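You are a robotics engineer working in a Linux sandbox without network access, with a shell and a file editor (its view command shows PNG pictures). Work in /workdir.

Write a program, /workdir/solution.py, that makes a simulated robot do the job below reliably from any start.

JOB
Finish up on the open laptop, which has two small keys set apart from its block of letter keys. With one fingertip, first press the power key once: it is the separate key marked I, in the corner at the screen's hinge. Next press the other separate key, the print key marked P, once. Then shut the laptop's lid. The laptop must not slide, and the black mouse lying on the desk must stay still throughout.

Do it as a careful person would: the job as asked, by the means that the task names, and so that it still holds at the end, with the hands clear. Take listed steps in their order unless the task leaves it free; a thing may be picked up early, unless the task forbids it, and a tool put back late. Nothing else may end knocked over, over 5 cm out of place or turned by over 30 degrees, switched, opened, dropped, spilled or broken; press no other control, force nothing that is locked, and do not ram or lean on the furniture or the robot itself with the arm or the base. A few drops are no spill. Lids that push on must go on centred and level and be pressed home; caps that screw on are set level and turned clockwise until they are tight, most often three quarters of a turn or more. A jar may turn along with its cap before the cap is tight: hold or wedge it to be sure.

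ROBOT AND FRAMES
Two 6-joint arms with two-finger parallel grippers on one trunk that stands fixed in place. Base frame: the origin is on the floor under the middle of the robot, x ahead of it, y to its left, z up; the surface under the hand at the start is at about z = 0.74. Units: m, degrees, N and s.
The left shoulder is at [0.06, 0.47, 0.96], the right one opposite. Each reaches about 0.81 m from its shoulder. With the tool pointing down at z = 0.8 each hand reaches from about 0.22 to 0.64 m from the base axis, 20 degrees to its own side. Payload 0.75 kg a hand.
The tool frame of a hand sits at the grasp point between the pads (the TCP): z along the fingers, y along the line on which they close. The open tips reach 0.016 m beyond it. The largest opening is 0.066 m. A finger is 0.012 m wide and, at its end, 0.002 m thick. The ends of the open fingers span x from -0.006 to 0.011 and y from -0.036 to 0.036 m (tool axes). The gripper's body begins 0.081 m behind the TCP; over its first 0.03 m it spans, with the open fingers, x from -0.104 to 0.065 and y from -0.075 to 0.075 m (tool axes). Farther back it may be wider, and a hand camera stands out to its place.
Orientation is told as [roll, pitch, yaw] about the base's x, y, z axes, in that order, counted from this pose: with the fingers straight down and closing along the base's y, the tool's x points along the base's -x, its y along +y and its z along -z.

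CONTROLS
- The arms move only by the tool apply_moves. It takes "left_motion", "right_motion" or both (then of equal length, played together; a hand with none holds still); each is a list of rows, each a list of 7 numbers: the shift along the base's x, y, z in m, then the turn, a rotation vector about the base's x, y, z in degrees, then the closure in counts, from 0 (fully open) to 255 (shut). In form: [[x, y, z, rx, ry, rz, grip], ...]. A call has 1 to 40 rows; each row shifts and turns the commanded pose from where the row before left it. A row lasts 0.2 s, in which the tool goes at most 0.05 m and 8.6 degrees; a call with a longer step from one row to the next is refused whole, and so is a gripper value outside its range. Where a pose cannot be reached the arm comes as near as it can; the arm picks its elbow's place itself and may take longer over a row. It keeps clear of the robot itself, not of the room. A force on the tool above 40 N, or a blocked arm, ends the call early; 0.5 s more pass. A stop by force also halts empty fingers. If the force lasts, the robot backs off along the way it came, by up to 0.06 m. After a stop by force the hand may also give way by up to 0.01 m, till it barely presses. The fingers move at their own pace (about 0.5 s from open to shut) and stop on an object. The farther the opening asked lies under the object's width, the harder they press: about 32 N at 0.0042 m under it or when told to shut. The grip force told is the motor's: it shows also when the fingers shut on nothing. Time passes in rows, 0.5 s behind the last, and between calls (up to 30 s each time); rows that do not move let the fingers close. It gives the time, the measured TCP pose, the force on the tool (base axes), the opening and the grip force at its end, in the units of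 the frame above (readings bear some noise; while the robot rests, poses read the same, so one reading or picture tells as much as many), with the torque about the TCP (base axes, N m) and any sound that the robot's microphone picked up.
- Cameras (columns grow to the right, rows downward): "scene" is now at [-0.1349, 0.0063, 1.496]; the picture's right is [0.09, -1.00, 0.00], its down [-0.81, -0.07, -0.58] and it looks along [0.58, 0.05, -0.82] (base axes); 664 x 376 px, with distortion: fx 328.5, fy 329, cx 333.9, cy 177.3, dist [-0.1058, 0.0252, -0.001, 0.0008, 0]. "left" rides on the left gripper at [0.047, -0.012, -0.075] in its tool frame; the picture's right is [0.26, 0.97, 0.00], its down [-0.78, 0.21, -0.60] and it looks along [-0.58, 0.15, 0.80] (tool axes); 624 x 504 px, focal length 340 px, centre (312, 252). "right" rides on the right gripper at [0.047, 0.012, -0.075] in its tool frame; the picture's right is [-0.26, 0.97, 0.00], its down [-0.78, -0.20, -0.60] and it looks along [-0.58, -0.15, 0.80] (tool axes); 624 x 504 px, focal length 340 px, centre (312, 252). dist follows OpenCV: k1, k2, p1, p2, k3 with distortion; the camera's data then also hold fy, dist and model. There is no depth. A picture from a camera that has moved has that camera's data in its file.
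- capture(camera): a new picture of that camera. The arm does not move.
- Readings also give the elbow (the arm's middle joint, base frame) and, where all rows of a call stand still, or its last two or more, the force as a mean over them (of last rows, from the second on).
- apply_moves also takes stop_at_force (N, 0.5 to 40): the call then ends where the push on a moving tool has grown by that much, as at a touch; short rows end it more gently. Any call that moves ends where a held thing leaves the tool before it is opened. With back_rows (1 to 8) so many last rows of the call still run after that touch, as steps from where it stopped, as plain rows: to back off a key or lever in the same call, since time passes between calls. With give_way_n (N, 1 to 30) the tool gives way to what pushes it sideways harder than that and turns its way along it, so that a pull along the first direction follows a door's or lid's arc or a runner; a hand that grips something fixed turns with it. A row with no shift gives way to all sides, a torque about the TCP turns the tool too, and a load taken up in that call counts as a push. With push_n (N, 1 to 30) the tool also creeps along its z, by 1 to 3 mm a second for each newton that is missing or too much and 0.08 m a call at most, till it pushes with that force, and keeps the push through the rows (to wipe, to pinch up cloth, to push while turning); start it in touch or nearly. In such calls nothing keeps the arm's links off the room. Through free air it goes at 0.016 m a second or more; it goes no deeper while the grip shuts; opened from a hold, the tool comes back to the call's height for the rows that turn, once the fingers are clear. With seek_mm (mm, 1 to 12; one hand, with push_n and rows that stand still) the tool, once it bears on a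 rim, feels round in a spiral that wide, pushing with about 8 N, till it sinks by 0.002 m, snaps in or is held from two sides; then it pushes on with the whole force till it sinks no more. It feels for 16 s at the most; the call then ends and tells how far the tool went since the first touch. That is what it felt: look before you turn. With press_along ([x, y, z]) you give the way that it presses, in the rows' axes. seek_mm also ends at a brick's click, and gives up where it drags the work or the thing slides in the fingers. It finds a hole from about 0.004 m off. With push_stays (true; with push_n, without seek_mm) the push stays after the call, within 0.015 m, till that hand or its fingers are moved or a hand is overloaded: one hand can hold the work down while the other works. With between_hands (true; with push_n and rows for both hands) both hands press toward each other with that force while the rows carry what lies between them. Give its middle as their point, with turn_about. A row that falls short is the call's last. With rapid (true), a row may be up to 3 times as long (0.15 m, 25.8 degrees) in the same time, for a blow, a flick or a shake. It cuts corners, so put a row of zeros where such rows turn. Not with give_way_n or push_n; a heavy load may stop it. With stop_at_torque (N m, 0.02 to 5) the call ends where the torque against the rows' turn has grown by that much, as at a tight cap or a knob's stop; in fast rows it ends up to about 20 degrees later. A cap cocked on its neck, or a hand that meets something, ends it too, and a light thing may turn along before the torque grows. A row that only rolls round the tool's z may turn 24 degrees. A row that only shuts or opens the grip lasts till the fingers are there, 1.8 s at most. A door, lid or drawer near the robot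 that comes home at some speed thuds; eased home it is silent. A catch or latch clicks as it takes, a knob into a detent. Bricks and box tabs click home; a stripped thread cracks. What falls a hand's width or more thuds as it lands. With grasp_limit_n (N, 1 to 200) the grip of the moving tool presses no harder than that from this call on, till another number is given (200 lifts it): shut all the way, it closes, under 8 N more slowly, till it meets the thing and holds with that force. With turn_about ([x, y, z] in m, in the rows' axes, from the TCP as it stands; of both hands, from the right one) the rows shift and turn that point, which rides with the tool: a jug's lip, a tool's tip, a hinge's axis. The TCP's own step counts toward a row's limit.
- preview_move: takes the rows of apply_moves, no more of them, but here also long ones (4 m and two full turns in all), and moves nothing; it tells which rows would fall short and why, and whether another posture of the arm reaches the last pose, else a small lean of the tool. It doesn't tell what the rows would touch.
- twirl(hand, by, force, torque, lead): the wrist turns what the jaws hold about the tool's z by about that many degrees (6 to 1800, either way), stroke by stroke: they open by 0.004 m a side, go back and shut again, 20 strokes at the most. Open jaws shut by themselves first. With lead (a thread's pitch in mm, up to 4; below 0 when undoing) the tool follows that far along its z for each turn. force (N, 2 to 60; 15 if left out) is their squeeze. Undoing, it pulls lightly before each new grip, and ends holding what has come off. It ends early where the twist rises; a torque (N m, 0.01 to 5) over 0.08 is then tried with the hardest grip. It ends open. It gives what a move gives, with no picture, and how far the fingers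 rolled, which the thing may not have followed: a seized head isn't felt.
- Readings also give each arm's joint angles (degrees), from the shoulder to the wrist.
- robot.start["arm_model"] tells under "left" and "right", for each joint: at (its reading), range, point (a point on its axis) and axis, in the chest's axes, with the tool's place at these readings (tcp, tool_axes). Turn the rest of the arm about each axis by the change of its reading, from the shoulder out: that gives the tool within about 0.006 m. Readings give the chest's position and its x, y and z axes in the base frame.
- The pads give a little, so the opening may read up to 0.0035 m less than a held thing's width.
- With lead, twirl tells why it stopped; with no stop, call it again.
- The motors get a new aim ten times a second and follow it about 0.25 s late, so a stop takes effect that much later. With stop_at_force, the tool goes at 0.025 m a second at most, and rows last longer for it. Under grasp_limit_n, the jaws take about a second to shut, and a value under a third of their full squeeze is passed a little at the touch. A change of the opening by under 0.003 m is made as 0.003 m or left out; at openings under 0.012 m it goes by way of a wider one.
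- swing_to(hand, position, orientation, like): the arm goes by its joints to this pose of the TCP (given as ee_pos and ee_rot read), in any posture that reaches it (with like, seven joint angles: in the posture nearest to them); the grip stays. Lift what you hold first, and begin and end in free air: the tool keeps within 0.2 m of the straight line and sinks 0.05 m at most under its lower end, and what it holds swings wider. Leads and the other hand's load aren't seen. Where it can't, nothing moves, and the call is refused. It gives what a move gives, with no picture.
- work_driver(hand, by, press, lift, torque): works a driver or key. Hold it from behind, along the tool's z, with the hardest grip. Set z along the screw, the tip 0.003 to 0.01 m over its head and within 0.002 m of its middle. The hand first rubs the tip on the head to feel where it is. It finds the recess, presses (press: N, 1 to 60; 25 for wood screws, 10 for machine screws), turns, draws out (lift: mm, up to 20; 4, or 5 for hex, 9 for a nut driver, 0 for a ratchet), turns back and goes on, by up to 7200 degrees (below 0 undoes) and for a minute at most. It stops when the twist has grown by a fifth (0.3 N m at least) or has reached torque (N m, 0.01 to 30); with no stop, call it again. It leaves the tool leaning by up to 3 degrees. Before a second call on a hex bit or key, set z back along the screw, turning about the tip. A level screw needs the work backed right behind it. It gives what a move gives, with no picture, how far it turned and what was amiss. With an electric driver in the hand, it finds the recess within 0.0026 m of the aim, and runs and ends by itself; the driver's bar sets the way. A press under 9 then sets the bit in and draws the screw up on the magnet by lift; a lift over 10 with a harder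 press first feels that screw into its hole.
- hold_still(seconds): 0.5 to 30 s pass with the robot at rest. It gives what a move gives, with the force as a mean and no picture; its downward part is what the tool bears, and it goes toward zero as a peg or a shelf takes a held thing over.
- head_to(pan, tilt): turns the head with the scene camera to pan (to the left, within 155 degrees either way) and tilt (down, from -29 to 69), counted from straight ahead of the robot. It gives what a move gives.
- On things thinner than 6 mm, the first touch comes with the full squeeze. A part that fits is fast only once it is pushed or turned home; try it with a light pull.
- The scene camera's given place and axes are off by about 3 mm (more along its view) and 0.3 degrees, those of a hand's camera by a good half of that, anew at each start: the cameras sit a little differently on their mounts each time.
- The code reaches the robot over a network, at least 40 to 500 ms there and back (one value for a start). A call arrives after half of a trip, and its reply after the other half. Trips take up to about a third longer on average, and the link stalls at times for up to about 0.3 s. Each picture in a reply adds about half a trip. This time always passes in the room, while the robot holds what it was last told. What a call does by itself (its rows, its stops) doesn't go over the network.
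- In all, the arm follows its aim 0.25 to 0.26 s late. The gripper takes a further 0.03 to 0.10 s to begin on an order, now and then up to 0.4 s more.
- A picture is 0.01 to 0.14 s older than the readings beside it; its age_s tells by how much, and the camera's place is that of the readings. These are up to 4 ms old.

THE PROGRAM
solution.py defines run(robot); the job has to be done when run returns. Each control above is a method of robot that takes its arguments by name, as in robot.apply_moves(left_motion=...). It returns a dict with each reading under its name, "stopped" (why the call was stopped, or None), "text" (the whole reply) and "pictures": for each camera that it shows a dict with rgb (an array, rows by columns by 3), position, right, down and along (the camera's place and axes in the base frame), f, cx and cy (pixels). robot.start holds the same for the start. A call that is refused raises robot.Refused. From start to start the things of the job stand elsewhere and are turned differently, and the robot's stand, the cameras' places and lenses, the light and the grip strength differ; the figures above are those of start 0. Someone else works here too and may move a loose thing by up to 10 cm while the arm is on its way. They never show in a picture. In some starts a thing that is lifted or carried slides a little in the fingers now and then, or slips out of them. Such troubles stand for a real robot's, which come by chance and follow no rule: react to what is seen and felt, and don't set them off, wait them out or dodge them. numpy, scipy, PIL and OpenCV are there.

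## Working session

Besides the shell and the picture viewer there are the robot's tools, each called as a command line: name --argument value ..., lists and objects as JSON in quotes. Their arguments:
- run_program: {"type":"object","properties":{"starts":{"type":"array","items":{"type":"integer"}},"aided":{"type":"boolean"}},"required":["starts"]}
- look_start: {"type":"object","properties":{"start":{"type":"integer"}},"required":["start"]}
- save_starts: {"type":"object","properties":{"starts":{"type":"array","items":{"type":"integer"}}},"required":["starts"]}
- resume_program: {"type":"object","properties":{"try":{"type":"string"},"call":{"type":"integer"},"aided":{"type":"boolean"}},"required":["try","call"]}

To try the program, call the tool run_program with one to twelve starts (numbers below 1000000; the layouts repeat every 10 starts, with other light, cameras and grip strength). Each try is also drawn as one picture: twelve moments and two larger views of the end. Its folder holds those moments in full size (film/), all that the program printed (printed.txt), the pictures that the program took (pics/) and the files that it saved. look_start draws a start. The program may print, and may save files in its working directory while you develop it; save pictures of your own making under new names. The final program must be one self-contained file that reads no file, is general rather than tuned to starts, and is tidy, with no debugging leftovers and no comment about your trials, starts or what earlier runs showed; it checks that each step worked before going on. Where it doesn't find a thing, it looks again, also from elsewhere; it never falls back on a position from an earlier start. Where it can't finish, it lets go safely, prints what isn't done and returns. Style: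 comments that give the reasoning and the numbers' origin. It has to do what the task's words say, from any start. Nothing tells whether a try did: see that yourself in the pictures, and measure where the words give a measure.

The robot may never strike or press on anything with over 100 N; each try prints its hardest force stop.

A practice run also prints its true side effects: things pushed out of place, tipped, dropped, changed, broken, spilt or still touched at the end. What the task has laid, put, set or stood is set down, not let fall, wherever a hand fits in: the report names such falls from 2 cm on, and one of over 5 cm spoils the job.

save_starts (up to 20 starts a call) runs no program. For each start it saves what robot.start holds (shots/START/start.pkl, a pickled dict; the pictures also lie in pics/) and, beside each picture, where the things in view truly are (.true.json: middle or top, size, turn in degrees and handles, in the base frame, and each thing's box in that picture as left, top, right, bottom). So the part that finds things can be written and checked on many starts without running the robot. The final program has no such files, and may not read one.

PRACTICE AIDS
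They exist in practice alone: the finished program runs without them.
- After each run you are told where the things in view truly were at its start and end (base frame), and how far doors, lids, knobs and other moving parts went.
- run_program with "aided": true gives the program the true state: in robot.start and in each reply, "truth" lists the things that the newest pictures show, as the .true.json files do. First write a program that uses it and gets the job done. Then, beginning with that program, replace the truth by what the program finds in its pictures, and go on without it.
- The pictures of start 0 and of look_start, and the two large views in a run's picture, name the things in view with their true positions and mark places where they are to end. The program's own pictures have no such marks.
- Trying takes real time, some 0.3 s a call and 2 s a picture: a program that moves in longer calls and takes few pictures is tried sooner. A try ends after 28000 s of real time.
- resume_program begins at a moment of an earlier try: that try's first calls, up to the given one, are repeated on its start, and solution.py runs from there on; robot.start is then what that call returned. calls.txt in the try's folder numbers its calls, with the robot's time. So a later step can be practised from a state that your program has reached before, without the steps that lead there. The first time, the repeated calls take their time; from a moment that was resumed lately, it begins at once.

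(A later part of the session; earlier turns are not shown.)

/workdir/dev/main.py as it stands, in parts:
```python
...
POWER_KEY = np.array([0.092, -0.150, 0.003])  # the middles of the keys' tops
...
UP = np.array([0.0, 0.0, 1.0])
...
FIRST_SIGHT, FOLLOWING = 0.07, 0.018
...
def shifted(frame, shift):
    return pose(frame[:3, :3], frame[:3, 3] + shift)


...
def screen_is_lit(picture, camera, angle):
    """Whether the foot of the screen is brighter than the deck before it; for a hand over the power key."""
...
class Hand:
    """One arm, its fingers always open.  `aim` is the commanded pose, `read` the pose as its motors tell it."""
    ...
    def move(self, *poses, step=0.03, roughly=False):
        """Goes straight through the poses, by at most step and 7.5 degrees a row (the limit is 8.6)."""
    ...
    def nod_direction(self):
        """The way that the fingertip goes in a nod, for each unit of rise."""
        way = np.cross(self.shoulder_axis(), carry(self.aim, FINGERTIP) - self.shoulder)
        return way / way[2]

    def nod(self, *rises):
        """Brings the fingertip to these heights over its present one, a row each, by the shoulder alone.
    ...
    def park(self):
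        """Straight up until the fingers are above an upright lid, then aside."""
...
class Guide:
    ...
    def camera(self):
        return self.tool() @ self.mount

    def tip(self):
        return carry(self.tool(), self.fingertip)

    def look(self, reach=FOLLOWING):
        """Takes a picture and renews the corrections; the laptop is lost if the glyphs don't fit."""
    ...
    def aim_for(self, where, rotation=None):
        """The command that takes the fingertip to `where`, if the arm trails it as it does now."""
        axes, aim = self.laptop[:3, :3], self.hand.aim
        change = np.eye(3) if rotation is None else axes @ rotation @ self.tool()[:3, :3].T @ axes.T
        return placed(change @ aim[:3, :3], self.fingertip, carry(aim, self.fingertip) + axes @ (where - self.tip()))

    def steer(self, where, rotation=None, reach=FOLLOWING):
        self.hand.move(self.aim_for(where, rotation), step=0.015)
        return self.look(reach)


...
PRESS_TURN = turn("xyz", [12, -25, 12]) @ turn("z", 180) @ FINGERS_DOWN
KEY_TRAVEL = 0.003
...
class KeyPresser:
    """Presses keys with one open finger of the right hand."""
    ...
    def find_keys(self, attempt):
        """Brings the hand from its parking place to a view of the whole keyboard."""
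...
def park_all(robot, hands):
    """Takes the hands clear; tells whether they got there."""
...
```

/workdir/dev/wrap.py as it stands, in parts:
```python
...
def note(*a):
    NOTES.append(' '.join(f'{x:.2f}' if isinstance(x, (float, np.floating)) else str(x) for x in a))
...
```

run_program --starts '[40,41,42,43,44,45,46,47,48,49,54,58]' --aided true

```text
start 40: the program ran to its end; ended at 813 s after 859 calls; force stops 0; side effects: none; picture: runs/044_start40/film.png
truly, at the start (base frame, m): laptop power key middle [0.472, -0.07, 0.759], slid to -0.0 (shut 0.0, open 0.003); laptop print key middle [0.41, -0.07, 0.759], slid to -0.0 (shut 0.0, open 0.003); laptop lid middle [0.524, 0.08, 0.88], turned to 100.2 degrees (shut 0.0, open 105.0); mouse middle [0.397, -0.207, 0.76], turned 130.0 degrees; laptop middle [0.38, 0.08, 0.751], turned -90.0 degrees; desk mat middle [0.38, 0.0, 0.741], turned -90.0 degrees; laptop cord middle [0.513, 0.225, 0.745]
truly, at the end (base frame, m): laptop print key middle [0.422, -0.071, 0.759], slid to -0.0 (shut 0.0, open 0.003); laptop lid middle [0.532, 0.089, 0.878], turned to 105.0 degrees (shut 0.0, open 105.0); mouse middle [0.415, -0.215, 0.76], turned 134.0 degrees; newspaper middle [0.56, 0.52, 0.896], its own corners [[0.436, 0.712, 0.896], [0.429, 0.332, 0.896], [0.684, 0.328, 0.897], [0.691, 0.708, 0.897]], 100% lying open; brush water cup middle [0.515, -0.365, 0.781], turned 0.0 degrees
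truly, parts that move: laptop power key slides from 0 (shut) to 3 (open) mm: -0 at the start, -0 to 3 on the way, -0 at the end; laptop print key slides from 0 (shut) to 3 (open) mm: -0 at the start, -0 to -0 on the way, -0 at the end; laptop lid turns from 0 (shut) to 105 (open) degrees: 100.2 at the start, 100.2 to 105 on the way, 105 at the end

start 41: the program ran to its end; ended at 708 s after 815 calls; force stops 0; side effects: none; picture: runs/044_start41/film.png
truly, at the start (base frame, m): laptop power key middle [0.472, -0.07, 0.759], slid to -0.0 (shut 0.0, open 0.003); laptop print key middle [0.41, -0.07, 0.759], slid to -0.0 (shut 0.0, open 0.003); laptop lid middle [0.524, 0.08, 0.88], turned to 100.2 degrees (shut 0.0, open 105.0); mouse middle [0.467, -0.17, 0.76], turned 19.0 degrees; laptop middle [0.38, 0.08, 0.751], turned -90.0 degrees; desk mat middle [0.38, 0.0, 0.741], turned -90.0 degrees; laptop cord middle [0.513, 0.225, 0.745]
truly, at the end (base frame, m): laptop power key middle [0.479, -0.07, 0.759], slid to -0.0 (shut 0.0, open 0.003); laptop print key middle [0.418, -0.074, 0.759], slid to -0.0 (shut 0.0, open 0.003); laptop lid middle [0.532, 0.084, 0.878], turned to 105.0 degrees (shut 0.0, open 105.0); mouse middle [0.471, -0.182, 0.76], turned 16.0 degrees; brush water cup middle [0.515, -0.365, 0.781], turned 0.0 degrees; newspaper middle [0.56, 0.52, 0.896], its own corners [[0.436, 0.712, 0.896], [0.429, 0.332, 0.896], [0.684, 0.328, 0.897], [0.691, 0.708, 0.897]], 100% lying open
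truly, parts that move: laptop power key slides from 0 (shut) to 3 (open) mm: -0 at the start, -0 to 3 on the way, -0 at the end; laptop print key slides from 0 (shut) to 3 (open) mm: -0 at the start, -0 to -0 on the way, -0 at the end; laptop lid turns from 0 (shut) to 105 (open) degrees: 100.2 at the start, 100.2 to 105 on the way, 105 at the end

start 42: the program ran to its end; ended at 866 s after 832 calls; force stops 1, the hardest at 40 N; side effects: none; picture: runs/044_start42/film.png
truly, at the start (base frame, m): laptop power key middle [0.472, -0.12, 0.759], slid to -0.0 (shut 0.0, open 0.003); laptop print key middle [0.41, -0.12, 0.759], slid to -0.0 (shut 0.0, open 0.003); laptop lid middle [0.524, 0.03, 0.88], turned to 100.2 degrees (shut 0.0, open 105.0); mouse middle [0.464, -0.258, 0.76], turned -166.0 degrees; laptop middle [0.38, 0.03, 0.751], turned -90.0 degrees; desk mat middle [0.38, -0.05, 0.741], turned -90.0 degrees; laptop cord middle [0.513, 0.175, 0.745]
truly, at the end (base frame, m): laptop print key middle [0.427, -0.117, 0.759], slid to -0.0 (shut 0.0, open 0.003); laptop lid middle [0.532, 0.045, 0.878], turned to 103.9 degrees (shut 0.0, open 105.0); mouse middle [0.487, -0.256, 0.76], turned -163.0 degrees; newspaper middle [0.56, 0.47, 0.896], its own corners [[0.436, 0.662, 0.896], [0.429, 0.282, 0.896], [0.684, 0.278, 0.897], [0.691, 0.658, 0.897]], 100% lying open; scanner lid middle [0.574, 0.474, 0.89], turned to -0.0 degrees (shut 0.0, open 70.0); sheet of paper middle [0.57, 0.505, 0.897], its own corners [[0.484, 0.665, 0.897], [0.448, 0.37, 0.897], [0.656, 0.345, 0.896], [0.692, 0.64, 0.896]], 100% lying open; printer output tray middle [0.42, 0.505, 0.761], slid to 0.075 (shut 0.0, open 0.085)
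truly, parts that move: laptop power key slides from 0 (shut) to 3 (open) mm: -0 at the start, -0 to 3 on the way, -0 at the end; laptop print key slides from 0 (shut) to 3 (open) mm: -0 at the start, -0 to -0 on the way, -0 at the end; laptop lid turns from 0 (shut) to 105 (open) degrees: 100.2 at the start, 100.2 to 105 on the way, 103.9 at the end; scanner lid turns from 0 (shut) to 70 (open) degrees: -0 at the start, -0 to -0 on the way, -0 at the end; printer output tray slides from 0 (shut) to 85 (open) mm: 75 at the start, 75 to 75 on the way, 75 at the end

start 43: the program ran to its end; ended at 831 s after 818 calls; force stops 0; side effects: none; picture: runs/044_start43/film.png
truly, at the start (base frame, m): laptop power key middle [0.472, -0.07, 0.759], slid to -0.0 (shut 0.0, open 0.003); laptop print key middle [0.41, -0.07, 0.759], slid to -0.0 (shut 0.0, open 0.003); laptop lid middle [0.524, 0.08, 0.88], turned to 100.1 degrees (shut 0.0, open 105.0); mouse middle [0.319, -0.184, 0.76], turned 131.0 degrees; laptop middle [0.38, 0.08, 0.751], turned -90.0 degrees; desk mat middle [0.38, 0.0, 0.741], turned -90.0 degrees; laptop cord middle [0.513, 0.225, 0.745]
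truly, at the end (base frame, m): laptop power key middle [0.482, -0.068, 0.759], slid to -0.0 (shut 0.0, open 0.003); laptop print key middle [0.42, -0.073, 0.759], slid to -0.0 (shut 0.0, open 0.003); laptop lid middle [0.532, 0.086, 0.878], turned to 104.9 degrees (shut 0.0, open 105.0); mouse middle [0.323, -0.199, 0.76], turned 132.0 degrees; brush water cup middle [0.515, -0.365, 0.781], turned 0.0 degrees; newspaper middle [0.56, 0.52, 0.896], its own corners [[0.436, 0.712, 0.896], [0.429, 0.332, 0.896], [0.684, 0.328, 0.897], [0.691, 0.708, 0.897]], 100% lying open; gift box lid middle [0.31, -0.59, 0.764], turned -82.0 degrees
truly, parts that move: laptop power key slides from 0 (shut) to 3 (open) mm: -0 at the start, -0 to 3 on the way, -0 at the end; laptop print key slides from 0 (shut) to 3 (open) mm: -0 at the start, -0 to -0 on the way, -0 at the end; laptop lid turns from 0 (shut) to 105 (open) degrees: 100.1 at the start, 100.1 to 105 on the way, 104.9 at the end

start 44: the program ran to its end; ended at 760 s after 812 calls; force stops 0; side effects: none; picture: runs/044_start44/film.png
truly, at the start (base frame, m): laptop power key middle [0.522, -0.07, 0.759], slid to -0.0 (shut 0.0, open 0.003); laptop print key middle [0.46, -0.07, 0.759], slid to -0.0 (shut 0.0, open 0.003); laptop lid middle [0.574, 0.08, 0.88], turned to 100.2 degrees (shut 0.0, open 105.0); mouse middle [0.501, -0.194, 0.76], turned 63.0 degrees; desk mat middle [0.43, 0.0, 0.741], turned -90.0 degrees; laptop middle [0.43, 0.08, 0.751], turned -90.0 degrees
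truly, at the end (base frame, m): laptop lid middle [0.582, 0.083, 0.878], turned to 105.0 degrees (shut 0.0, open 105.0); mouse middle [0.504, -0.206, 0.76], turned 62.0 degrees
truly, parts that move: laptop power key slides from 0 (shut) to 3 (open) mm: -0 at the start, -0 to 3 on the way, -0 at the end; laptop print key slides from 0 (shut) to 3 (open) mm: -0 at the start, -0 to -0 on the way, -0 at the end; laptop lid turns from 0 (shut) to 105 (open) degrees: 100.2 at the start, 100.2 to 105 on the way, 105 at the end

start 45: the program ran to its end; ended at 1206 s after 889 calls; force stops 3, the hardest at 40 N; side effects: none; picture: runs/044_start45/film.png
truly, at the start (base frame, m): laptop power key middle [0.472, -0.07, 0.759], slid to -0.0 (shut 0.0, open 0.003); laptop print key middle [0.41, -0.07, 0.759], slid to -0.0 (shut 0.0, open 0.003); laptop lid middle [0.524, 0.08, 0.88], turned to 100.1 degrees (shut 0.0, open 105.0); mouse middle [0.334, -0.213, 0.76], turned 178.0 degrees; laptop middle [0.38, 0.08, 0.751], turned -90.0 degrees; desk mat middle [0.38, 0.0, 0.741], turned -90.0 degrees; laptop cord middle [0.513, 0.225, 0.745]
truly, at the end (base frame, m): laptop power key middle [0.488, -0.062, 0.759], slid to -0.0 (shut 0.0, open 0.003); laptop print key middle [0.426, -0.067, 0.759], slid to -0.0 (shut 0.0, open 0.003); laptop lid middle [0.536, 0.093, 0.878], turned to 104.7 degrees (shut 0.0, open 105.0); mouse middle [0.359, -0.222, 0.76], turned 179.0 degrees; brush water cup middle [0.515, -0.365, 0.781], turned 0.0 degrees; newspaper middle [0.56, 0.52, 0.896], its own corners [[0.436, 0.712, 0.896], [0.429, 0.332, 0.896], [0.684, 0.328, 0.897], [0.691, 0.708, 0.897]], 100% lying open
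truly, parts that move: laptop power key slides from 0 (shut) to 3 (open) mm: -0 at the start, -0 to 3 on the way, -0 at the end; laptop print key slides from 0 (shut) to 3 (open) mm: -0 at the start, -0 to -0 on the way, -0 at the end; laptop lid turns from 0 (shut) to 105 (open) degrees: 100.1 at the start, 100.1 to 105 on the way, 104.7 at the end

start 46: the program ran to its end; ended at 755 s after 828 calls; force stops 1, the hardest at 40 N; side effects: none; picture: runs/044_start46/film.png
truly, at the start (base frame, m): laptop power key middle [0.472, -0.12, 0.759], slid to -0.0 (shut 0.0, open 0.003); laptop print key middle [0.41, -0.12, 0.759], slid to -0.0 (shut 0.0, open 0.003); laptop lid middle [0.524, 0.03, 0.88], turned to 100.1 degrees (shut 0.0, open 105.0); mouse middle [0.351, -0.281, 0.76], turned 107.0 degrees; laptop middle [0.38, 0.03, 0.751], turned -90.0 degrees; desk mat middle [0.38, -0.05, 0.741], turned -90.0 degrees; laptop cord middle [0.513, 0.175, 0.745]
truly, at the end (base frame, m): laptop print key middle [0.422, -0.122, 0.759], slid to -0.0 (shut 0.0, open 0.003); laptop lid middle [0.531, 0.038, 0.878], turned to 105.0 degrees (shut 0.0, open 105.0); mouse middle [0.369, -0.294, 0.76], turned 113.0 degrees; newspaper middle [0.56, 0.47, 0.896], its own corners [[0.436, 0.662, 0.896], [0.429, 0.282, 0.896], [0.684, 0.278, 0.897], [0.691, 0.658, 0.897]], 100% lying open; scanner lid middle [0.574, 0.474, 0.89], turned to -0.0 degrees (shut 0.0, open 70.0); sheet of paper middle [0.57, 0.505, 0.897], its own corners [[0.484, 0.665, 0.897], [0.448, 0.37, 0.897], [0.656, 0.345, 0.896], [0.692, 0.64, 0.896]], 100% lying open; printer output tray middle [0.42, 0.505, 0.761], slid to 0.075 (shut 0.0, open 0.085); brush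 water cup middle [0.515, -0.415, 0.781], turned 0.0 degrees
truly, parts that move: laptop power key slides from 0 (shut) to 3 (open) mm: -0 at the start, -0 to 3 on the way, -0 at the end; laptop print key slides from 0 (shut) to 3 (open) mm: -0 at the start, -0 to -0 on the way, -0 at the end; laptop lid turns from 0 (shut) to 105 (open) degrees: 100.1 at the start, 100.1 to 105 on the way, 105 at the end; scanner lid turns from 0 (shut) to 70 (open) degrees: -0 at the start, -0 to -0 on the way, -0 at the end; printer output tray slides from 0 (shut) to 85 (open) mm: 75 at the start, 75 to 75 on the way, 75 at the end; card reader cancel key slides from 0 (shut) to 3 (open) mm: -0 at the start, -0 to -0 on the way, -0 at the end; card reader zero key slides from 0 (shut) to 3 (open) mm: -0 at the start, -0 to -0 on the way, -0 at the end; card reader enter key slides from 0 (shut) to 3 (open) mm: -0 at the start, -0 to -0 on the way, -0 at the end

start 47: the program ran to its end; ended at 941 s after 818 calls; force stops 0; side effects: none; picture: runs/044_start47/film.png
truly, at the start (base frame, m): laptop power key middle [0.472, -0.07, 0.759], slid to -0.0 (shut 0.0, open 0.003); laptop print key middle [0.41, -0.07, 0.759], slid to -0.0 (shut 0.0, open 0.003); laptop lid middle [0.524, 0.08, 0.88], turned to 100.1 degrees (shut 0.0, open 105.0); mouse middle [0.327, -0.163, 0.76], turned 81.0 degrees; desk mat middle [0.38, 0.0, 0.741], turned -90.0 degrees; laptop middle [0.38, 0.08, 0.751], turned -90.0 degrees
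truly, at the end (base frame, m): laptop print key middle [0.42, -0.071, 0.759], slid to -0.0 (shut 0.0, open 0.003); laptop lid middle [0.533, 0.087, 0.878], turned to 105.0 degrees (shut 0.0, open 105.0); mouse middle [0.331, -0.175, 0.76], turned 82.0 degrees; newspaper middle [0.56, 0.52, 0.896], its own corners [[0.436, 0.712, 0.896], [0.429, 0.332, 0.896], [0.684, 0.328, 0.897], [0.691, 0.708, 0.897]], 100% lying open; brush water cup middle [0.515, -0.365, 0.781], turned 0.0 degrees
truly, parts that move: laptop power key slides from 0 (shut) to 3 (open) mm: -0 at the start, -0 to 3 on the way, -0 at the end; laptop print key slides from 0 (shut) to 3 (open) mm: -0 at the start, -0 to -0 on the way, -0 at the end; laptop lid turns from 0 (shut) to 105 (open) degrees: 100.1 at the start, 100.1 to 105 on the way, 105 at the end

start 48: the program ran to its end; ended at 816 s after 816 calls; force stops 2, the hardest at 40 N; side effects: none; picture: runs/044_start48/film.png
truly, at the start (base frame, m): laptop power key middle [0.472, -0.02, 0.759], slid to -0.0 (shut 0.0, open 0.003); laptop print key middle [0.41, -0.02, 0.759], slid to -0.0 (shut 0.0, open 0.003); laptop lid middle [0.524, 0.13, 0.88], turned to 100.2 degrees (shut 0.0, open 105.0); mouse middle [0.335, -0.16, 0.76], turned -152.0 degrees; laptop middle [0.38, 0.13, 0.751], turned -90.0 degrees; desk mat middle [0.38, 0.05, 0.741], turned -90.0 degrees; laptop cord middle [0.513, 0.275, 0.745]; pattern sheet middle [0.46, 0.035, 0.74], its own corners [[0.562, -0.043, 0.74], [0.568, 0.105, 0.74], [0.358, 0.113, 0.74], [0.352, -0.035, 0.74]], 100% lying open
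truly, at the end (base frame, m): laptop power key middle [0.468, -0.029, 0.759], slid to -0.0 (shut 0.0, open 0.003); laptop print key middle [0.406, -0.031, 0.759], slid to -0.0 (shut 0.0, open 0.003); laptop lid middle [0.524, 0.123, 0.878], turned to 104.9 degrees (shut 0.0, open 105.0); mouse middle [0.318, -0.182, 0.76], turned -158.0 degrees; gift box lid middle [0.31, -0.54, 0.764], turned -82.0 degrees; laptop middle [0.371, 0.118, 0.751], turned -88.0 degrees; brush water cup middle [0.515, -0.315, 0.781], turned 0.0 degrees; gift box middle [0.31, -0.54, 0.754], turned -82.0 degrees
truly, parts that move: laptop power key slides from 0 (shut) to 3 (open) mm: -0 at the start, -0 to 3 on the way, -0 at the end; laptop print key slides from 0 (shut) to 3 (open) mm: -0 at the start, -0 to -0 on the way, -0 at the end; laptop lid turns from 0 (shut) to 105 (open) degrees: 100.2 at the start, 100.2 to 105 on the way, 104.9 at the end

start 49: the program ran to its end; ended at 1039 s after 856 calls; force stops 2, the hardest at 40 N; side effects: none; picture: runs/044_start49/film.png
truly, at the start (base frame, m): laptop power key middle [0.472, -0.07, 0.759], slid to -0.0 (shut 0.0, open 0.003); laptop print key middle [0.41, -0.07, 0.759], slid to -0.0 (shut 0.0, open 0.003); laptop lid middle [0.524, 0.08, 0.88], turned to 100.2 degrees (shut 0.0, open 105.0); mouse middle [0.482, -0.222, 0.76], turned -8.0 degrees; laptop middle [0.38, 0.08, 0.751], turned -90.0 degrees; desk mat middle [0.38, 0.0, 0.741], turned -90.0 degrees; laptop cord middle [0.513, 0.225, 0.745]
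truly, at the end (base frame, m): laptop print key middle [0.43, -0.065, 0.759], slid to -0.0 (shut 0.0, open 0.003); laptop lid middle [0.535, 0.098, 0.878], turned to 104.5 degrees (shut 0.0, open 105.0); mouse middle [0.511, -0.218, 0.76], turned -5.0 degrees; brush water cup middle [0.515, -0.365, 0.781], turned 0.0 degrees; newspaper middle [0.56, 0.52, 0.896], its own corners [[0.436, 0.712, 0.896], [0.429, 0.332, 0.896], [0.684, 0.328, 0.897], [0.691, 0.708, 0.897]], 100% lying open
truly, parts that move: laptop power key slides from 0 (shut) to 3 (open) mm: -0 at the start, -0 to 3 on the way, -0 at the end; laptop print key slides from 0 (shut) to 3 (open) mm: -0 at the start, -0 to -0 on the way, -0 at the end; laptop lid turns from 0 (shut) to 105 (open) degrees: 100.2 at the start, 100.2 to 105 on the way, 104.5 at the end; card reader six key slides from 0 (shut) to 3 (open) mm: -0 at the start, -0 to -0 on the way, -0 at the end

start 54: the program ran to its end; ended at 856 s after 819 calls; force stops 0; side effects: none; picture: runs/044_start54/film.png
truly, at the start (base frame, m): laptop power key middle [0.522, -0.07, 0.759], slid to -0.0 (shut 0.0, open 0.003); laptop print key middle [0.46, -0.07, 0.759], slid to -0.0 (shut 0.0, open 0.003); laptop lid middle [0.574, 0.08, 0.88], turned to 100.2 degrees (shut 0.0, open 105.0); mouse middle [0.501, -0.194, 0.76], turned 63.0 degrees; laptop middle [0.43, 0.08, 0.751], turned -90.0 degrees; desk mat middle [0.43, 0.0, 0.741], turned -90.0 degrees
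truly, at the end (base frame, m): laptop lid middle [0.583, 0.081, 0.878], turned to 104.9 degrees (shut 0.0, open 105.0); mouse middle [0.498, -0.209, 0.76], turned 61.0 degrees
truly, parts that move: laptop power key slides from 0 (shut) to 3 (open) mm: -0 at the start, -0 to 3 on the way, -0 at the end; laptop print key slides from 0 (shut) to 3 (open) mm: -0 at the start, -0 to -0 on the way, -0 at the end; laptop lid turns from 0 (shut) to 105 (open) degrees: 100.2 at the start, 100.2 to 105 on the way, 104.9 at the end

start 58: the program ran to its end; ended at 788 s after 829 calls; force stops 0; side effects: none; picture: runs/044_start58/film.png
truly, at the start (base frame, m): laptop power key middle [0.472, -0.02, 0.759], slid to -0.0 (shut 0.0, open 0.003); laptop print key middle [0.41, -0.02, 0.759], slid to -0.0 (shut 0.0, open 0.003); laptop lid middle [0.524, 0.13, 0.88], turned to 100.2 degrees (shut 0.0, open 105.0); mouse middle [0.335, -0.16, 0.76], turned -152.0 degrees; desk mat middle [0.38, 0.05, 0.741], turned -90.0 degrees; laptop middle [0.38, 0.13, 0.751], turned -90.0 degrees
truly, at the end (base frame, m): laptop print key middle [0.42, -0.022, 0.759], slid to -0.0 (shut 0.0, open 0.003); laptop lid middle [0.533, 0.137, 0.878], turned to 105.0 degrees (shut 0.0, open 105.0); mouse middle [0.338, -0.175, 0.76], turned -156.0 degrees; gift box lid middle [0.31, -0.54, 0.764], turned -82.0 degrees; laptop middle [0.38, 0.126, 0.751], turned -86.0 degrees; brush water cup middle [0.515, -0.315, 0.781], turned 0.0 degrees; gift box middle [0.31, -0.54, 0.754], turned -82.0 degrees
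truly, parts that move: laptop power key slides from 0 (shut) to 3 (open) mm: -0 at the start, -0 to 3 on the way, -0 at the end; laptop print key slides from 0 (shut) to 3 (open) mm: -0 at the start, -0 to -0 on the way, -0 at the end; laptop lid turns from 0 (shut) to 105 (open) degrees: 100.2 at the start, 100.2 to 105 on the way, 105 at the end
```

```bash
cd /workdir; cat > dev/stk.py <<'E'
import sys,glob,numpy as np
np.set_printoptions(precision=1,suppress=True,linewidth=200)
def load(pat):
    D=[]
    for f in sorted(glob.glob(f'runs/{pat}*')):
        for l in open(f+'/notes.txt'):
            r=l.split()
            if not r or r[0]!='STK': continue
            flip,c,u,stop=map(int,r[2:6])
            D.append(dict(v=r[1],start=int(f.split('start')[1]),flip=flip,c=c+u,stop=stop,dl=float(r[7])-float(r[6]),p0=np.array(r[8:11],float),p1=np.array(r[11:14],float),n=int(r[14]),k=int(r[15]),pre=int(r[16]),
              kind='good' if c+u==1 and flip else 'none' if c+u==0 and not flip else 'mute' if c+u==0 else '2F' if flip else 'X'))
    return D
def row(name,E):
    if E: print(f'{str(name):12s}',len(E),*[f"{k} {sum(d['kind']==k for d in E)}" for k in('2F','X','none','mute')],'stops',sum(d['stop']>0 for d in E),'pre',sum(d['pre']>0 for d in E),'n',round(np.mean([d['n'] for d in E]),2),'p0',np.mean([d['p0'] for d in E],0),np.std([d['p0'] for d in E],0),'p1',np.mean([d['p1'] for d in E],0),np.std([d['p1'] for d in E],0))
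if __name__=='__main__':
    D=sum((load(p) for p in sys.argv[1:]),[])
    for v in sorted({d['v'] for d in D}): row(v,[d for d in D if d['v']==v])
    for s in sorted({d['start'] for d in D}): row(s,[d for d in D if d['start']==s])
    for k in range(8): row(('k',k),[d for d in D if d['k']%8==k])
    for a,b in zip([0,3,4,5,6,7,8,10],[3,4,5,6,7,8,10,30]): row(('z',a),[d for d in D if a<=d['p0'][2]<b])
E
python dev/stk.py 044; grep -h "RES" runs/044*/notes.txt | sort | uniq -c
```

```text
h55e16L      166 2F 4 X 5 none 0 mute 0 stops 2 pre 0 n 0.0 p0 [3.4 2.4 7. ] [0.9 1.  1.6] p1 [ 1.2 -0.2 -5.4] [0.9 0.9 0.7]
h55e16N      162 2F 6 X 8 none 0 mute 0 stops 0 pre 0 n 0.02 p0 [3.5 2.3 6.8] [0.9 1.  1.4] p1 [ 1.2 -0.3 -5.5] [0.9 0.9 0.9]
h75e16L      165 2F 8 X 4 none 0 mute 0 stops 1 pre 0 n 0.04 p0 [3.7 2.8 8.8] [1.1 1.1 1.5] p1 [ 1.  -0.2 -5.4] [1.  1.1 0.9]
h75e20L      161 2F 15 X 2 none 0 mute 0 stops 4 pre 0 n 0.04 p0 [3.6 2.6 8.8] [1.1 1.2 1.4] p1 [ 1.2 -0.3 -5.4] [1.2 1.2 1. ]
40           53 2F 2 X 1 none 0 mute 0 stops 0 pre 0 n 0.08 p0 [3.5 2.4 7.3] [0.9 1.  2. ] p1 [ 1.5 -0.3 -5.2] [1.  1.  0.8]
41           54 2F 1 X 1 none 0 mute 0 stops 0 pre 0 n 0.0 p0 [3.4 2.6 8.3] [0.9 1.  1.6] p1 [ 1.  -0.2 -5.4] [0.9 0.9 0.7]
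42           56 2F 0 X 0 none 0 mute 0 stops 1 pre 0 n 0.0 p0 [4.  2.2 7.7] [0.8 0.8 1.6] p1 [ 1.3 -0.4 -5.4] [0.6 0.6 0.5]
43           56 2F 3 X 1 none 0 mute 0 stops 0 pre 0 n 0.0 p0 [3.6 2.9 7.9] [0.8 0.9 1.6] p1 [ 1.3  0.  -5.6] [0.7 0.8 0.4]
44           52 2F 4 X 1 none 0 mute 0 stops 0 pre 0 n 0.02 p0 [3.5 1.8 7.9] [0.9 1.1 1.7] p1 [ 1.  -0.6 -5.6] [1.  1.2 1.3]
45           54 2F 4 X 1 none 0 mute 0 stops 3 pre 0 n 0.06 p0 [3.1 3.  8.2] [1.2 1.  1.5] p1 [ 0.5  0.  -5.5] [1.1 0.9 0.6]
46           56 2F 2 X 1 none 0 mute 0 stops 1 pre 0 n 0.02 p0 [4.2 2.6 8.1] [1.  0.9 1.3] p1 [ 1.4 -0.3 -5.2] [0.8 0.8 0.3]
47           55 2F 4 X 2 none 0 mute 0 stops 0 pre 0 n 0.0 p0 [3.7 2.5 7.8] [0.9 0.8 1.5] p1 [ 1.3 -0.2 -5.2] [0.8 0.8 0.6]
48           54 2F 5 X 4 none 0 mute 0 stops 0 pre 0 n 0.02 p0 [3.2 2.9 8. ] [1.  1.  1.7] p1 [ 1.3 -0.2 -5.6] [1.1 0.9 1.1]
49           56 2F 3 X 2 none 0 mute 0 stops 2 pre 0 n 0.02 p0 [3.5 2.6 7.7] [1.  1.1 2.1] p1 [ 1.  -0.1 -5.5] [1.1 1.3 1. ]
54           54 2F 2 X 2 none 0 mute 0 stops 0 pre 0 n 0.04 p0 [3.5 2.1 8.1] [0.9 1.3 2. ] p1 [ 1.  -0.5 -5.7] [0.9 1.3 0.6]
58           54 2F 3 X 3 none 0 mute 0 stops 0 pre 0 n 0.04 p0 [3.1 2.5 7.5] [1.1 1.2 2.1] p1 [ 1.3 -0.1 -4.9] [1.3 1.3 1.4]
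('k', 0)     83 2F 3 X 3 none 0 mute 0 stops 1 pre 0 n 0.0 p0 [3.4 2.2 6.7] [1.  1.3 2. ] p1 [ 1.1 -0.5 -5.8] [1.  1.2 0.4]
('k', 1)     84 2F 4 X 3 none 0 mute 0 stops 0 pre 0 n 0.02 p0 [3.6 2.8 7.8] [0.9 1.  1.8] p1 [ 1.2 -0.  -5.5] [0.9 0.9 0.4]
('k', 2)     84 2F 5 X 3 none 0 mute 0 stops 1 pre 0 n 0.06 p0 [3.3 2.4 7.6] [1.1 1.  1.6] p1 [ 1.1 -0.3 -5.4] [1.  1.1 0.4]
('k', 3)     84 2F 5 X 2 none 0 mute 0 stops 1 pre 0 n 0.01 p0 [3.6 2.7 8.2] [0.9 1.  1.5] p1 [ 1.2 -0.2 -5.4] [0.8 1.  0.4]
('k', 4)     84 2F 6 X 5 none 0 mute 0 stops 2 pre 0 n 0.01 p0 [3.5 2.5 7.9] [0.9 0.9 1.9] p1 [ 1.1 -0.3 -5.4] [0.9 0.8 0.4]
('k', 5)     84 2F 6 X 1 none 0 mute 0 stops 1 pre 0 n 0.02 p0 [3.6 2.4 8.3] [1.1 1.  1.6] p1 [ 1.2 -0.4 -5.3] [1.  0.9 0.4]
('k', 6)     83 2F 2 X 0 none 0 mute 0 stops 0 pre 0 n 0.01 p0 [3.6 2.5 8.1] [1.  1.1 1.6] p1 [ 1.2 -0.2 -5.3] [1.1 1.1 1. ]
('k', 7)     68 2F 2 X 2 none 0 mute 0 stops 1 pre 0 n 0.04 p0 [3.6 2.7 8.3] [1.1 0.9 1.7] p1 [ 1.2  0.  -5.1] [1.3 1.1 2.2]
('z', 0)     2 2F 0 X 0 none 0 mute 0 stops 0 pre 0 n 0.0 p0 [2.7 2.1 2.4] [0.3 0.3 0.1] p1 [ 1.8  1.1 -6.4] [0.3 0.4 0.6]
('z', 3)     13 2F 0 X 2 none 0 mute 0 stops 0 pre 0 n 0.0 p0 [2.  1.  3.6] [0.9 0.9 0.3] p1 [ 0.7 -1.1 -5.8] [1.  0.9 0.5]
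('z', 4)     26 2F 0 X 1 none 0 mute 0 stops 0 pre 0 n 0.08 p0 [2.6 1.5 4.6] [1.1 0.9 0.3] p1 [ 0.8 -0.6 -5.5] [1.  1.  0.3]
('z', 5)     52 2F 4 X 3 none 0 mute 0 stops 0 pre 0 n 0.02 p0 [3.1 1.7 5.6] [0.7 1.1 0.3] p1 [ 1.2 -0.5 -5.5] [1.  1.3 1.2]
('z', 6)     104 2F 3 X 3 none 0 mute 0 stops 1 pre 0 n 0.02 p0 [3.4 2.4 6.5] [0.9 0.8 0.3] p1 [ 1.2 -0.1 -5.5] [0.9 0.9 1. ]
('z', 7)     139 2F 5 X 8 none 0 mute 0 stops 0 pre 0 n 0.04 p0 [3.4 2.5 7.5] [1.  1.  0.3] p1 [ 1.1 -0.3 -5.4] [1.1 1.  0.7]
('z', 8)     242 2F 15 X 1 none 0 mute 0 stops 4 pre 0 n 0.02 p0 [3.7 2.7 8.9] [0.9 1.  0.6] p1 [ 1.2 -0.2 -5.3] [1. 1. 1.]
('z', 10)    76 2F 6 X 1 none 0 mute 0 stops 2 pre 0 n 0.0 p0 [ 4.3  3.3 10.7] [0.8 0.9 0.5] p1 [ 1.3 -0.2 -5.4] [0.8 0.8 0.7]
      7 RES stop
      2 RES trouble h55e16L the keys are not where they were last seen
      5 RES trouble h55e16N the keys are not where they were last seen
      1 RES trouble h55e16N the right arm fell short (stopped in row 5 (right hand): the force on the tool passed its limit at 4
      2 RES trouble h75e16L the keys are not where they were last seen
      1 RES trouble h75e16L the right arm fell short (stopped in row 3 (right hand): the force on the tool passed its limit at 4
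      7 RES trouble h75e20L the keys are not where they were last seen
```

```bash
cd /workdir; for n in 017 018 019 020 021 022 024 025 026 027 028 029 030 031 034; do f=$(ls -d runs/${n}_* 2>/dev/null | head -1); [ -n "$f" ] && echo "--- $n ($(ls -d runs/${n}_* | wc -l))" && awk '/^# ---- development wrapper/{exit} {a[NR]=$0} END{for(i=NR-14;i<NR;i++) if (a[i] ~ /^[A-Za-z_0-9]+ ?=|^def |^ +\(|^ +[a-z0-9]+=/) print a[i]}' $f/solution.py | cut -c1-230 | tail -5; done; nproc
```

```text
--- 017 (1)
ROUNDS = 1
VARIANTS = [('P', None, {}), ('I', None, dict(key='I'))]
--- 018 (1)
ROUNDS = 1
VARIANTS = [(f'r{r} p{p} y{y}', None, dict(rot=[r, p, y], dx=0.006 * (p > 0) + 0.003 * (p == 0))) for r, p, y in
--- 019 (1)
ROUNDS = 1
VARIANTS = [('touch', None, {}), ('bottom', None, {})]
--- 020 (1)
ROUNDS = 1
VARIANTS = [('A', None, {}), ('R', None, dict(rot=[25,-8,12]))]
--- 021 (6)
STARTS=[0.5829, 0.812, 0.7698, 0.6206, 0.5878, 0.625]
ROUNDS = 1
def q(over): return lambda swing, gap: swing([-gap - over])
PLAN = [[('A', q(0.007), {})], [('shutvert', q(0.007), dict(rot=[0,0,0], grip=255, dx=0.003))], [('pitch+15', q(0.007), dict(rot=[12,15,12], dx=0.006))],
--- 022 (3)
def run(robot):
--- 024 (12)
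def slow(over, step=0.001): return lambda now: np.linspace(0, -now - over, int(round((now + over) / step)) + 1)[1:]
def fast(over): return lambda now: [-now - over]
STARTS=[0.5829, 0.812, 0.7698, 0.6206, 0.5878, 0.625, 0.7709, 0.8043, 0.7772, 0.5769, 0.7936, 0.657]
S = dict(slow=(0.003, slow(0.007)))
PLAN = [[(str(o), dict(strokes=S, blocks=2, count=15, **o))] for o in (
--- 025 (6)
def slow(over, step=0.001): return lambda now: np.linspace(0, -now - over, int(round((now + over) / step)) + 1)[1:]
def fast(over): return lambda now: [-now - over]
STARTS=[0.5829, 0.5257, 0.5878, 0.6595, 0.8941, 0.8176]
S = {f'g{g}o{o}': (g / 1000, fast(o / 1000)) for g in (5, 15, 30) for o in (6, 10, 15)}
PLAN = [[(k, dict(strokes=S, blocks=30, count=9, key=k))] for k in 'IPIPIP']
--- 026 (4)
def fast(over): return lambda now: [-now - over]
STARTS=[0.5878, 0.625, 0.7709, 0.8043]
S = dict(slow=(0.003, slow(0.007)), fast=(0.005, fast(0.008)))
PLAN = [[(str(l), dict(strokes=S, blocks=6, count=12, key='I', load=l))] for l in
  ((-0.10, 0.125, 0.006), (-0.10, 0.125, 0.018), (-0.10, 0.125, 0.033), (-0.04, 0.125, 0.018))]
--- 027 (4)
def slow(over, step=0.001): return lambda now: np.linspace(0, -now - over, int(round((now + over) / step)) + 1)[1:]
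def fast(over): return lambda now: [-now - over]
STARTS=[0.5257, 0.5134, 0.5671, 0.5568]
S = dict(slow=slow(0.007))
PLAN = [[('A', dict(strokes=S, count=150, key='P', x=(-13, 13), y=(-10, 10)))]] * 4
--- 028 (12)
C = ((-4.5, 1.5), (1.5, 7.5))
B = [C, ((-3, 0), (-7, -1)), C, ((-3, 0), (10, 16)), C, ((-14, -7), (3, 6)), C, ((4, 11), (3, 6)), C, C]
I = ('I', dict(strokes=S, count=30, key='I', boxes=B))
Pk = ('P15', dict(strokes=S, count=30, key='P', boxes=B, rot=[12, -15, 12]))
PLAN = [[I, Pk]] * 12
--- 029 (6)
STARTS=[0.5829, 0.5878, 0.7772, 0.6055, 0.5632, 0.6595]
S = dict(Ns=(None, .001, slow(0.008)), Vs=((0, 0), .001, slow(0.008)), Os=((-.2, -.25), .001, slow(0.008)), Nf=(None, .002, fast(0.009)), Vf=((0, 0), .002, fast(0.009)), T=(None, .002, tap(0.028)))
I = ('I', dict(strokes=S, count=72, key='I'))
Pk = ('P15', dict(strokes=S, count=72, key='P', rot=[12, -15, 12]))
PLAN = [[I, Pk], [Pk, I]] * 6
--- 030 (6)
STARTS=[0.5829, 0.5878, 0.7772, 0.6055, 0.8941, 0.6595]
S = dict(S=(-0.0005, 0.0007, 6), C=(-0.0005, 0.001, 0), C2=(-0.0005, 0.001, 0), H2=(0.002, 0.0015, 0), H3=(0.003, 0.0015, 0), H2b=(0.002, 0.0015, 0), H3b=(0.003, 0.0015, 0))
I = ('I', dict(strokes=S, count=84, key='I'))
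PLAN = [[I]] * 12
--- 031 (12)
def tap(over): return lambda now: [-now - over, 0.01]
STARTS=[0.5829, 0.812, 0.7698, 0.6206, 0.6595, 0.8176, 0.619, 0.8, 0.5632, 0.6077, 0.5901, 0.5701]
S = dict(f9=dict(go=fast(0.009)), f9g=dict(go=fast(0.009), grip=24), v25=dict(go=slow(0.008, 0.005)), slowg=dict(go=slow(0.007), grip=24),
         f15=dict(go=fast(0.015)), f9r=dict(go=fast(0.009), rot=[24, -20, 8]))
PLAN = [dict(strokes=S, count=90)] * 12
--- 034 (12)
PLAN = [dict(name='base', rot=[12, -25, 12], tip=A),
2
```

```bash
cd /workdir; cat > dev/exp45.py <<'E'

COUNT = 170
def run(robot):
    hands = left, hand = Hand(robot, "left"), Hand(robot, "right")
    park_all(robot, hands)
    rng = np.random.default_rng(int(robot.start['right_ee_pos'][0] * 1e4))
    def T(n, k='now', d=np.nan): return {t['name']: t for t in robot.last.get('truth', [])}.get(n, {}).get(k, d)
    P = KeyPresser(hand); G = None; troubles = 0
    lit = 0
    for k in range(COUNT):
        if troubles > 12: break
        if k % 17 == 0: G = None
        H, E = rng.uniform(0.005, 0.012), rng.uniform(0.013, 0.019)
        sn = rng.choice(['one', 'two', 'vert'])
        key = POWER_KEY + [rng.uniform(-0.0055, 0.001), rng.uniform(-0.004, 0.002), 0]
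        try:
            if G is None:
                hand.park(); P.find_keys(0); G = P.guide
                G.steer(POWER_KEY + [-0.04, 0, 0.14], PRESS_TURN, FIRST_SIGHT)
                lit = int(screen_is_lit(G.steer(POWER_KEY + [-0.012, 0, 0.075], PRESS_TURN), G.camera(), T('laptop lid', d=104)))
            bottom = key - KEY_TRAVEL * UP
            cA = hand.clicks
            for above in (0.027, 0.010, 0.0):
                slant = G.laptop[:3, :3].T @ hand.nod_direction()
                back = slant * (H + 0.003) * [1, 1, 0] if sn == 'vert' else 0
                hand.move(G.aim_for(bottom + slant * 0.021 + UP * above - back), step=0.02)
            hand.nod(*np.linspace(0, key[2] + H - G.tip()[2], 4)[1:])
            robot.log[:] = []
            l0, c0, p0, stop = T('laptop lid'), hand.clicks, (G.tip() - POWER_KEY) * 1e3, 0
            d = key[2] - E - G.tip()[2]
            try:
                if sn == 'one': hand.nod(d)
                elif sn == 'two': hand.nod(d + 0.002, d - 0.002)
                else: hand.move(shifted(hand.aim, UP * d), step=0.049)
            except Trouble: stop = 1
            c1, p1 = hand.clicks, (G.tip() - POWER_KEY) * 1e3
            try:
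                hand.nod(0.035, 0.055)
                hand.move(G.aim_for(POWER_KEY + [-0.012, 0, 0.075], PRESS_TURN if k % 4 == 0 else None))
            except Trouble: stop = 2; hand.nod(0.035, 0.055)
            now = int(screen_is_lit(G.look(), G.camera(), T('laptop lid', d=104)))
            note('STK', sn, int(now != lit), c1 - c0, hand.clicks - c1, stop, l0, T('laptop lid'), *p0, *p1, 0, k, c0 - cA, H * 1e3, E * 1e3)
            lit = now
            if stop: note('RES stop'); G = None
        except (Trouble, robot.Refused) as e:
            note('RES trouble', sn, str(e)[:100]); G = None; troubles += 1
    hand.park()
E
cat dev/main.py dev/exp45.py dev/wrap.py > solution.py
```

```text
(no output)
```

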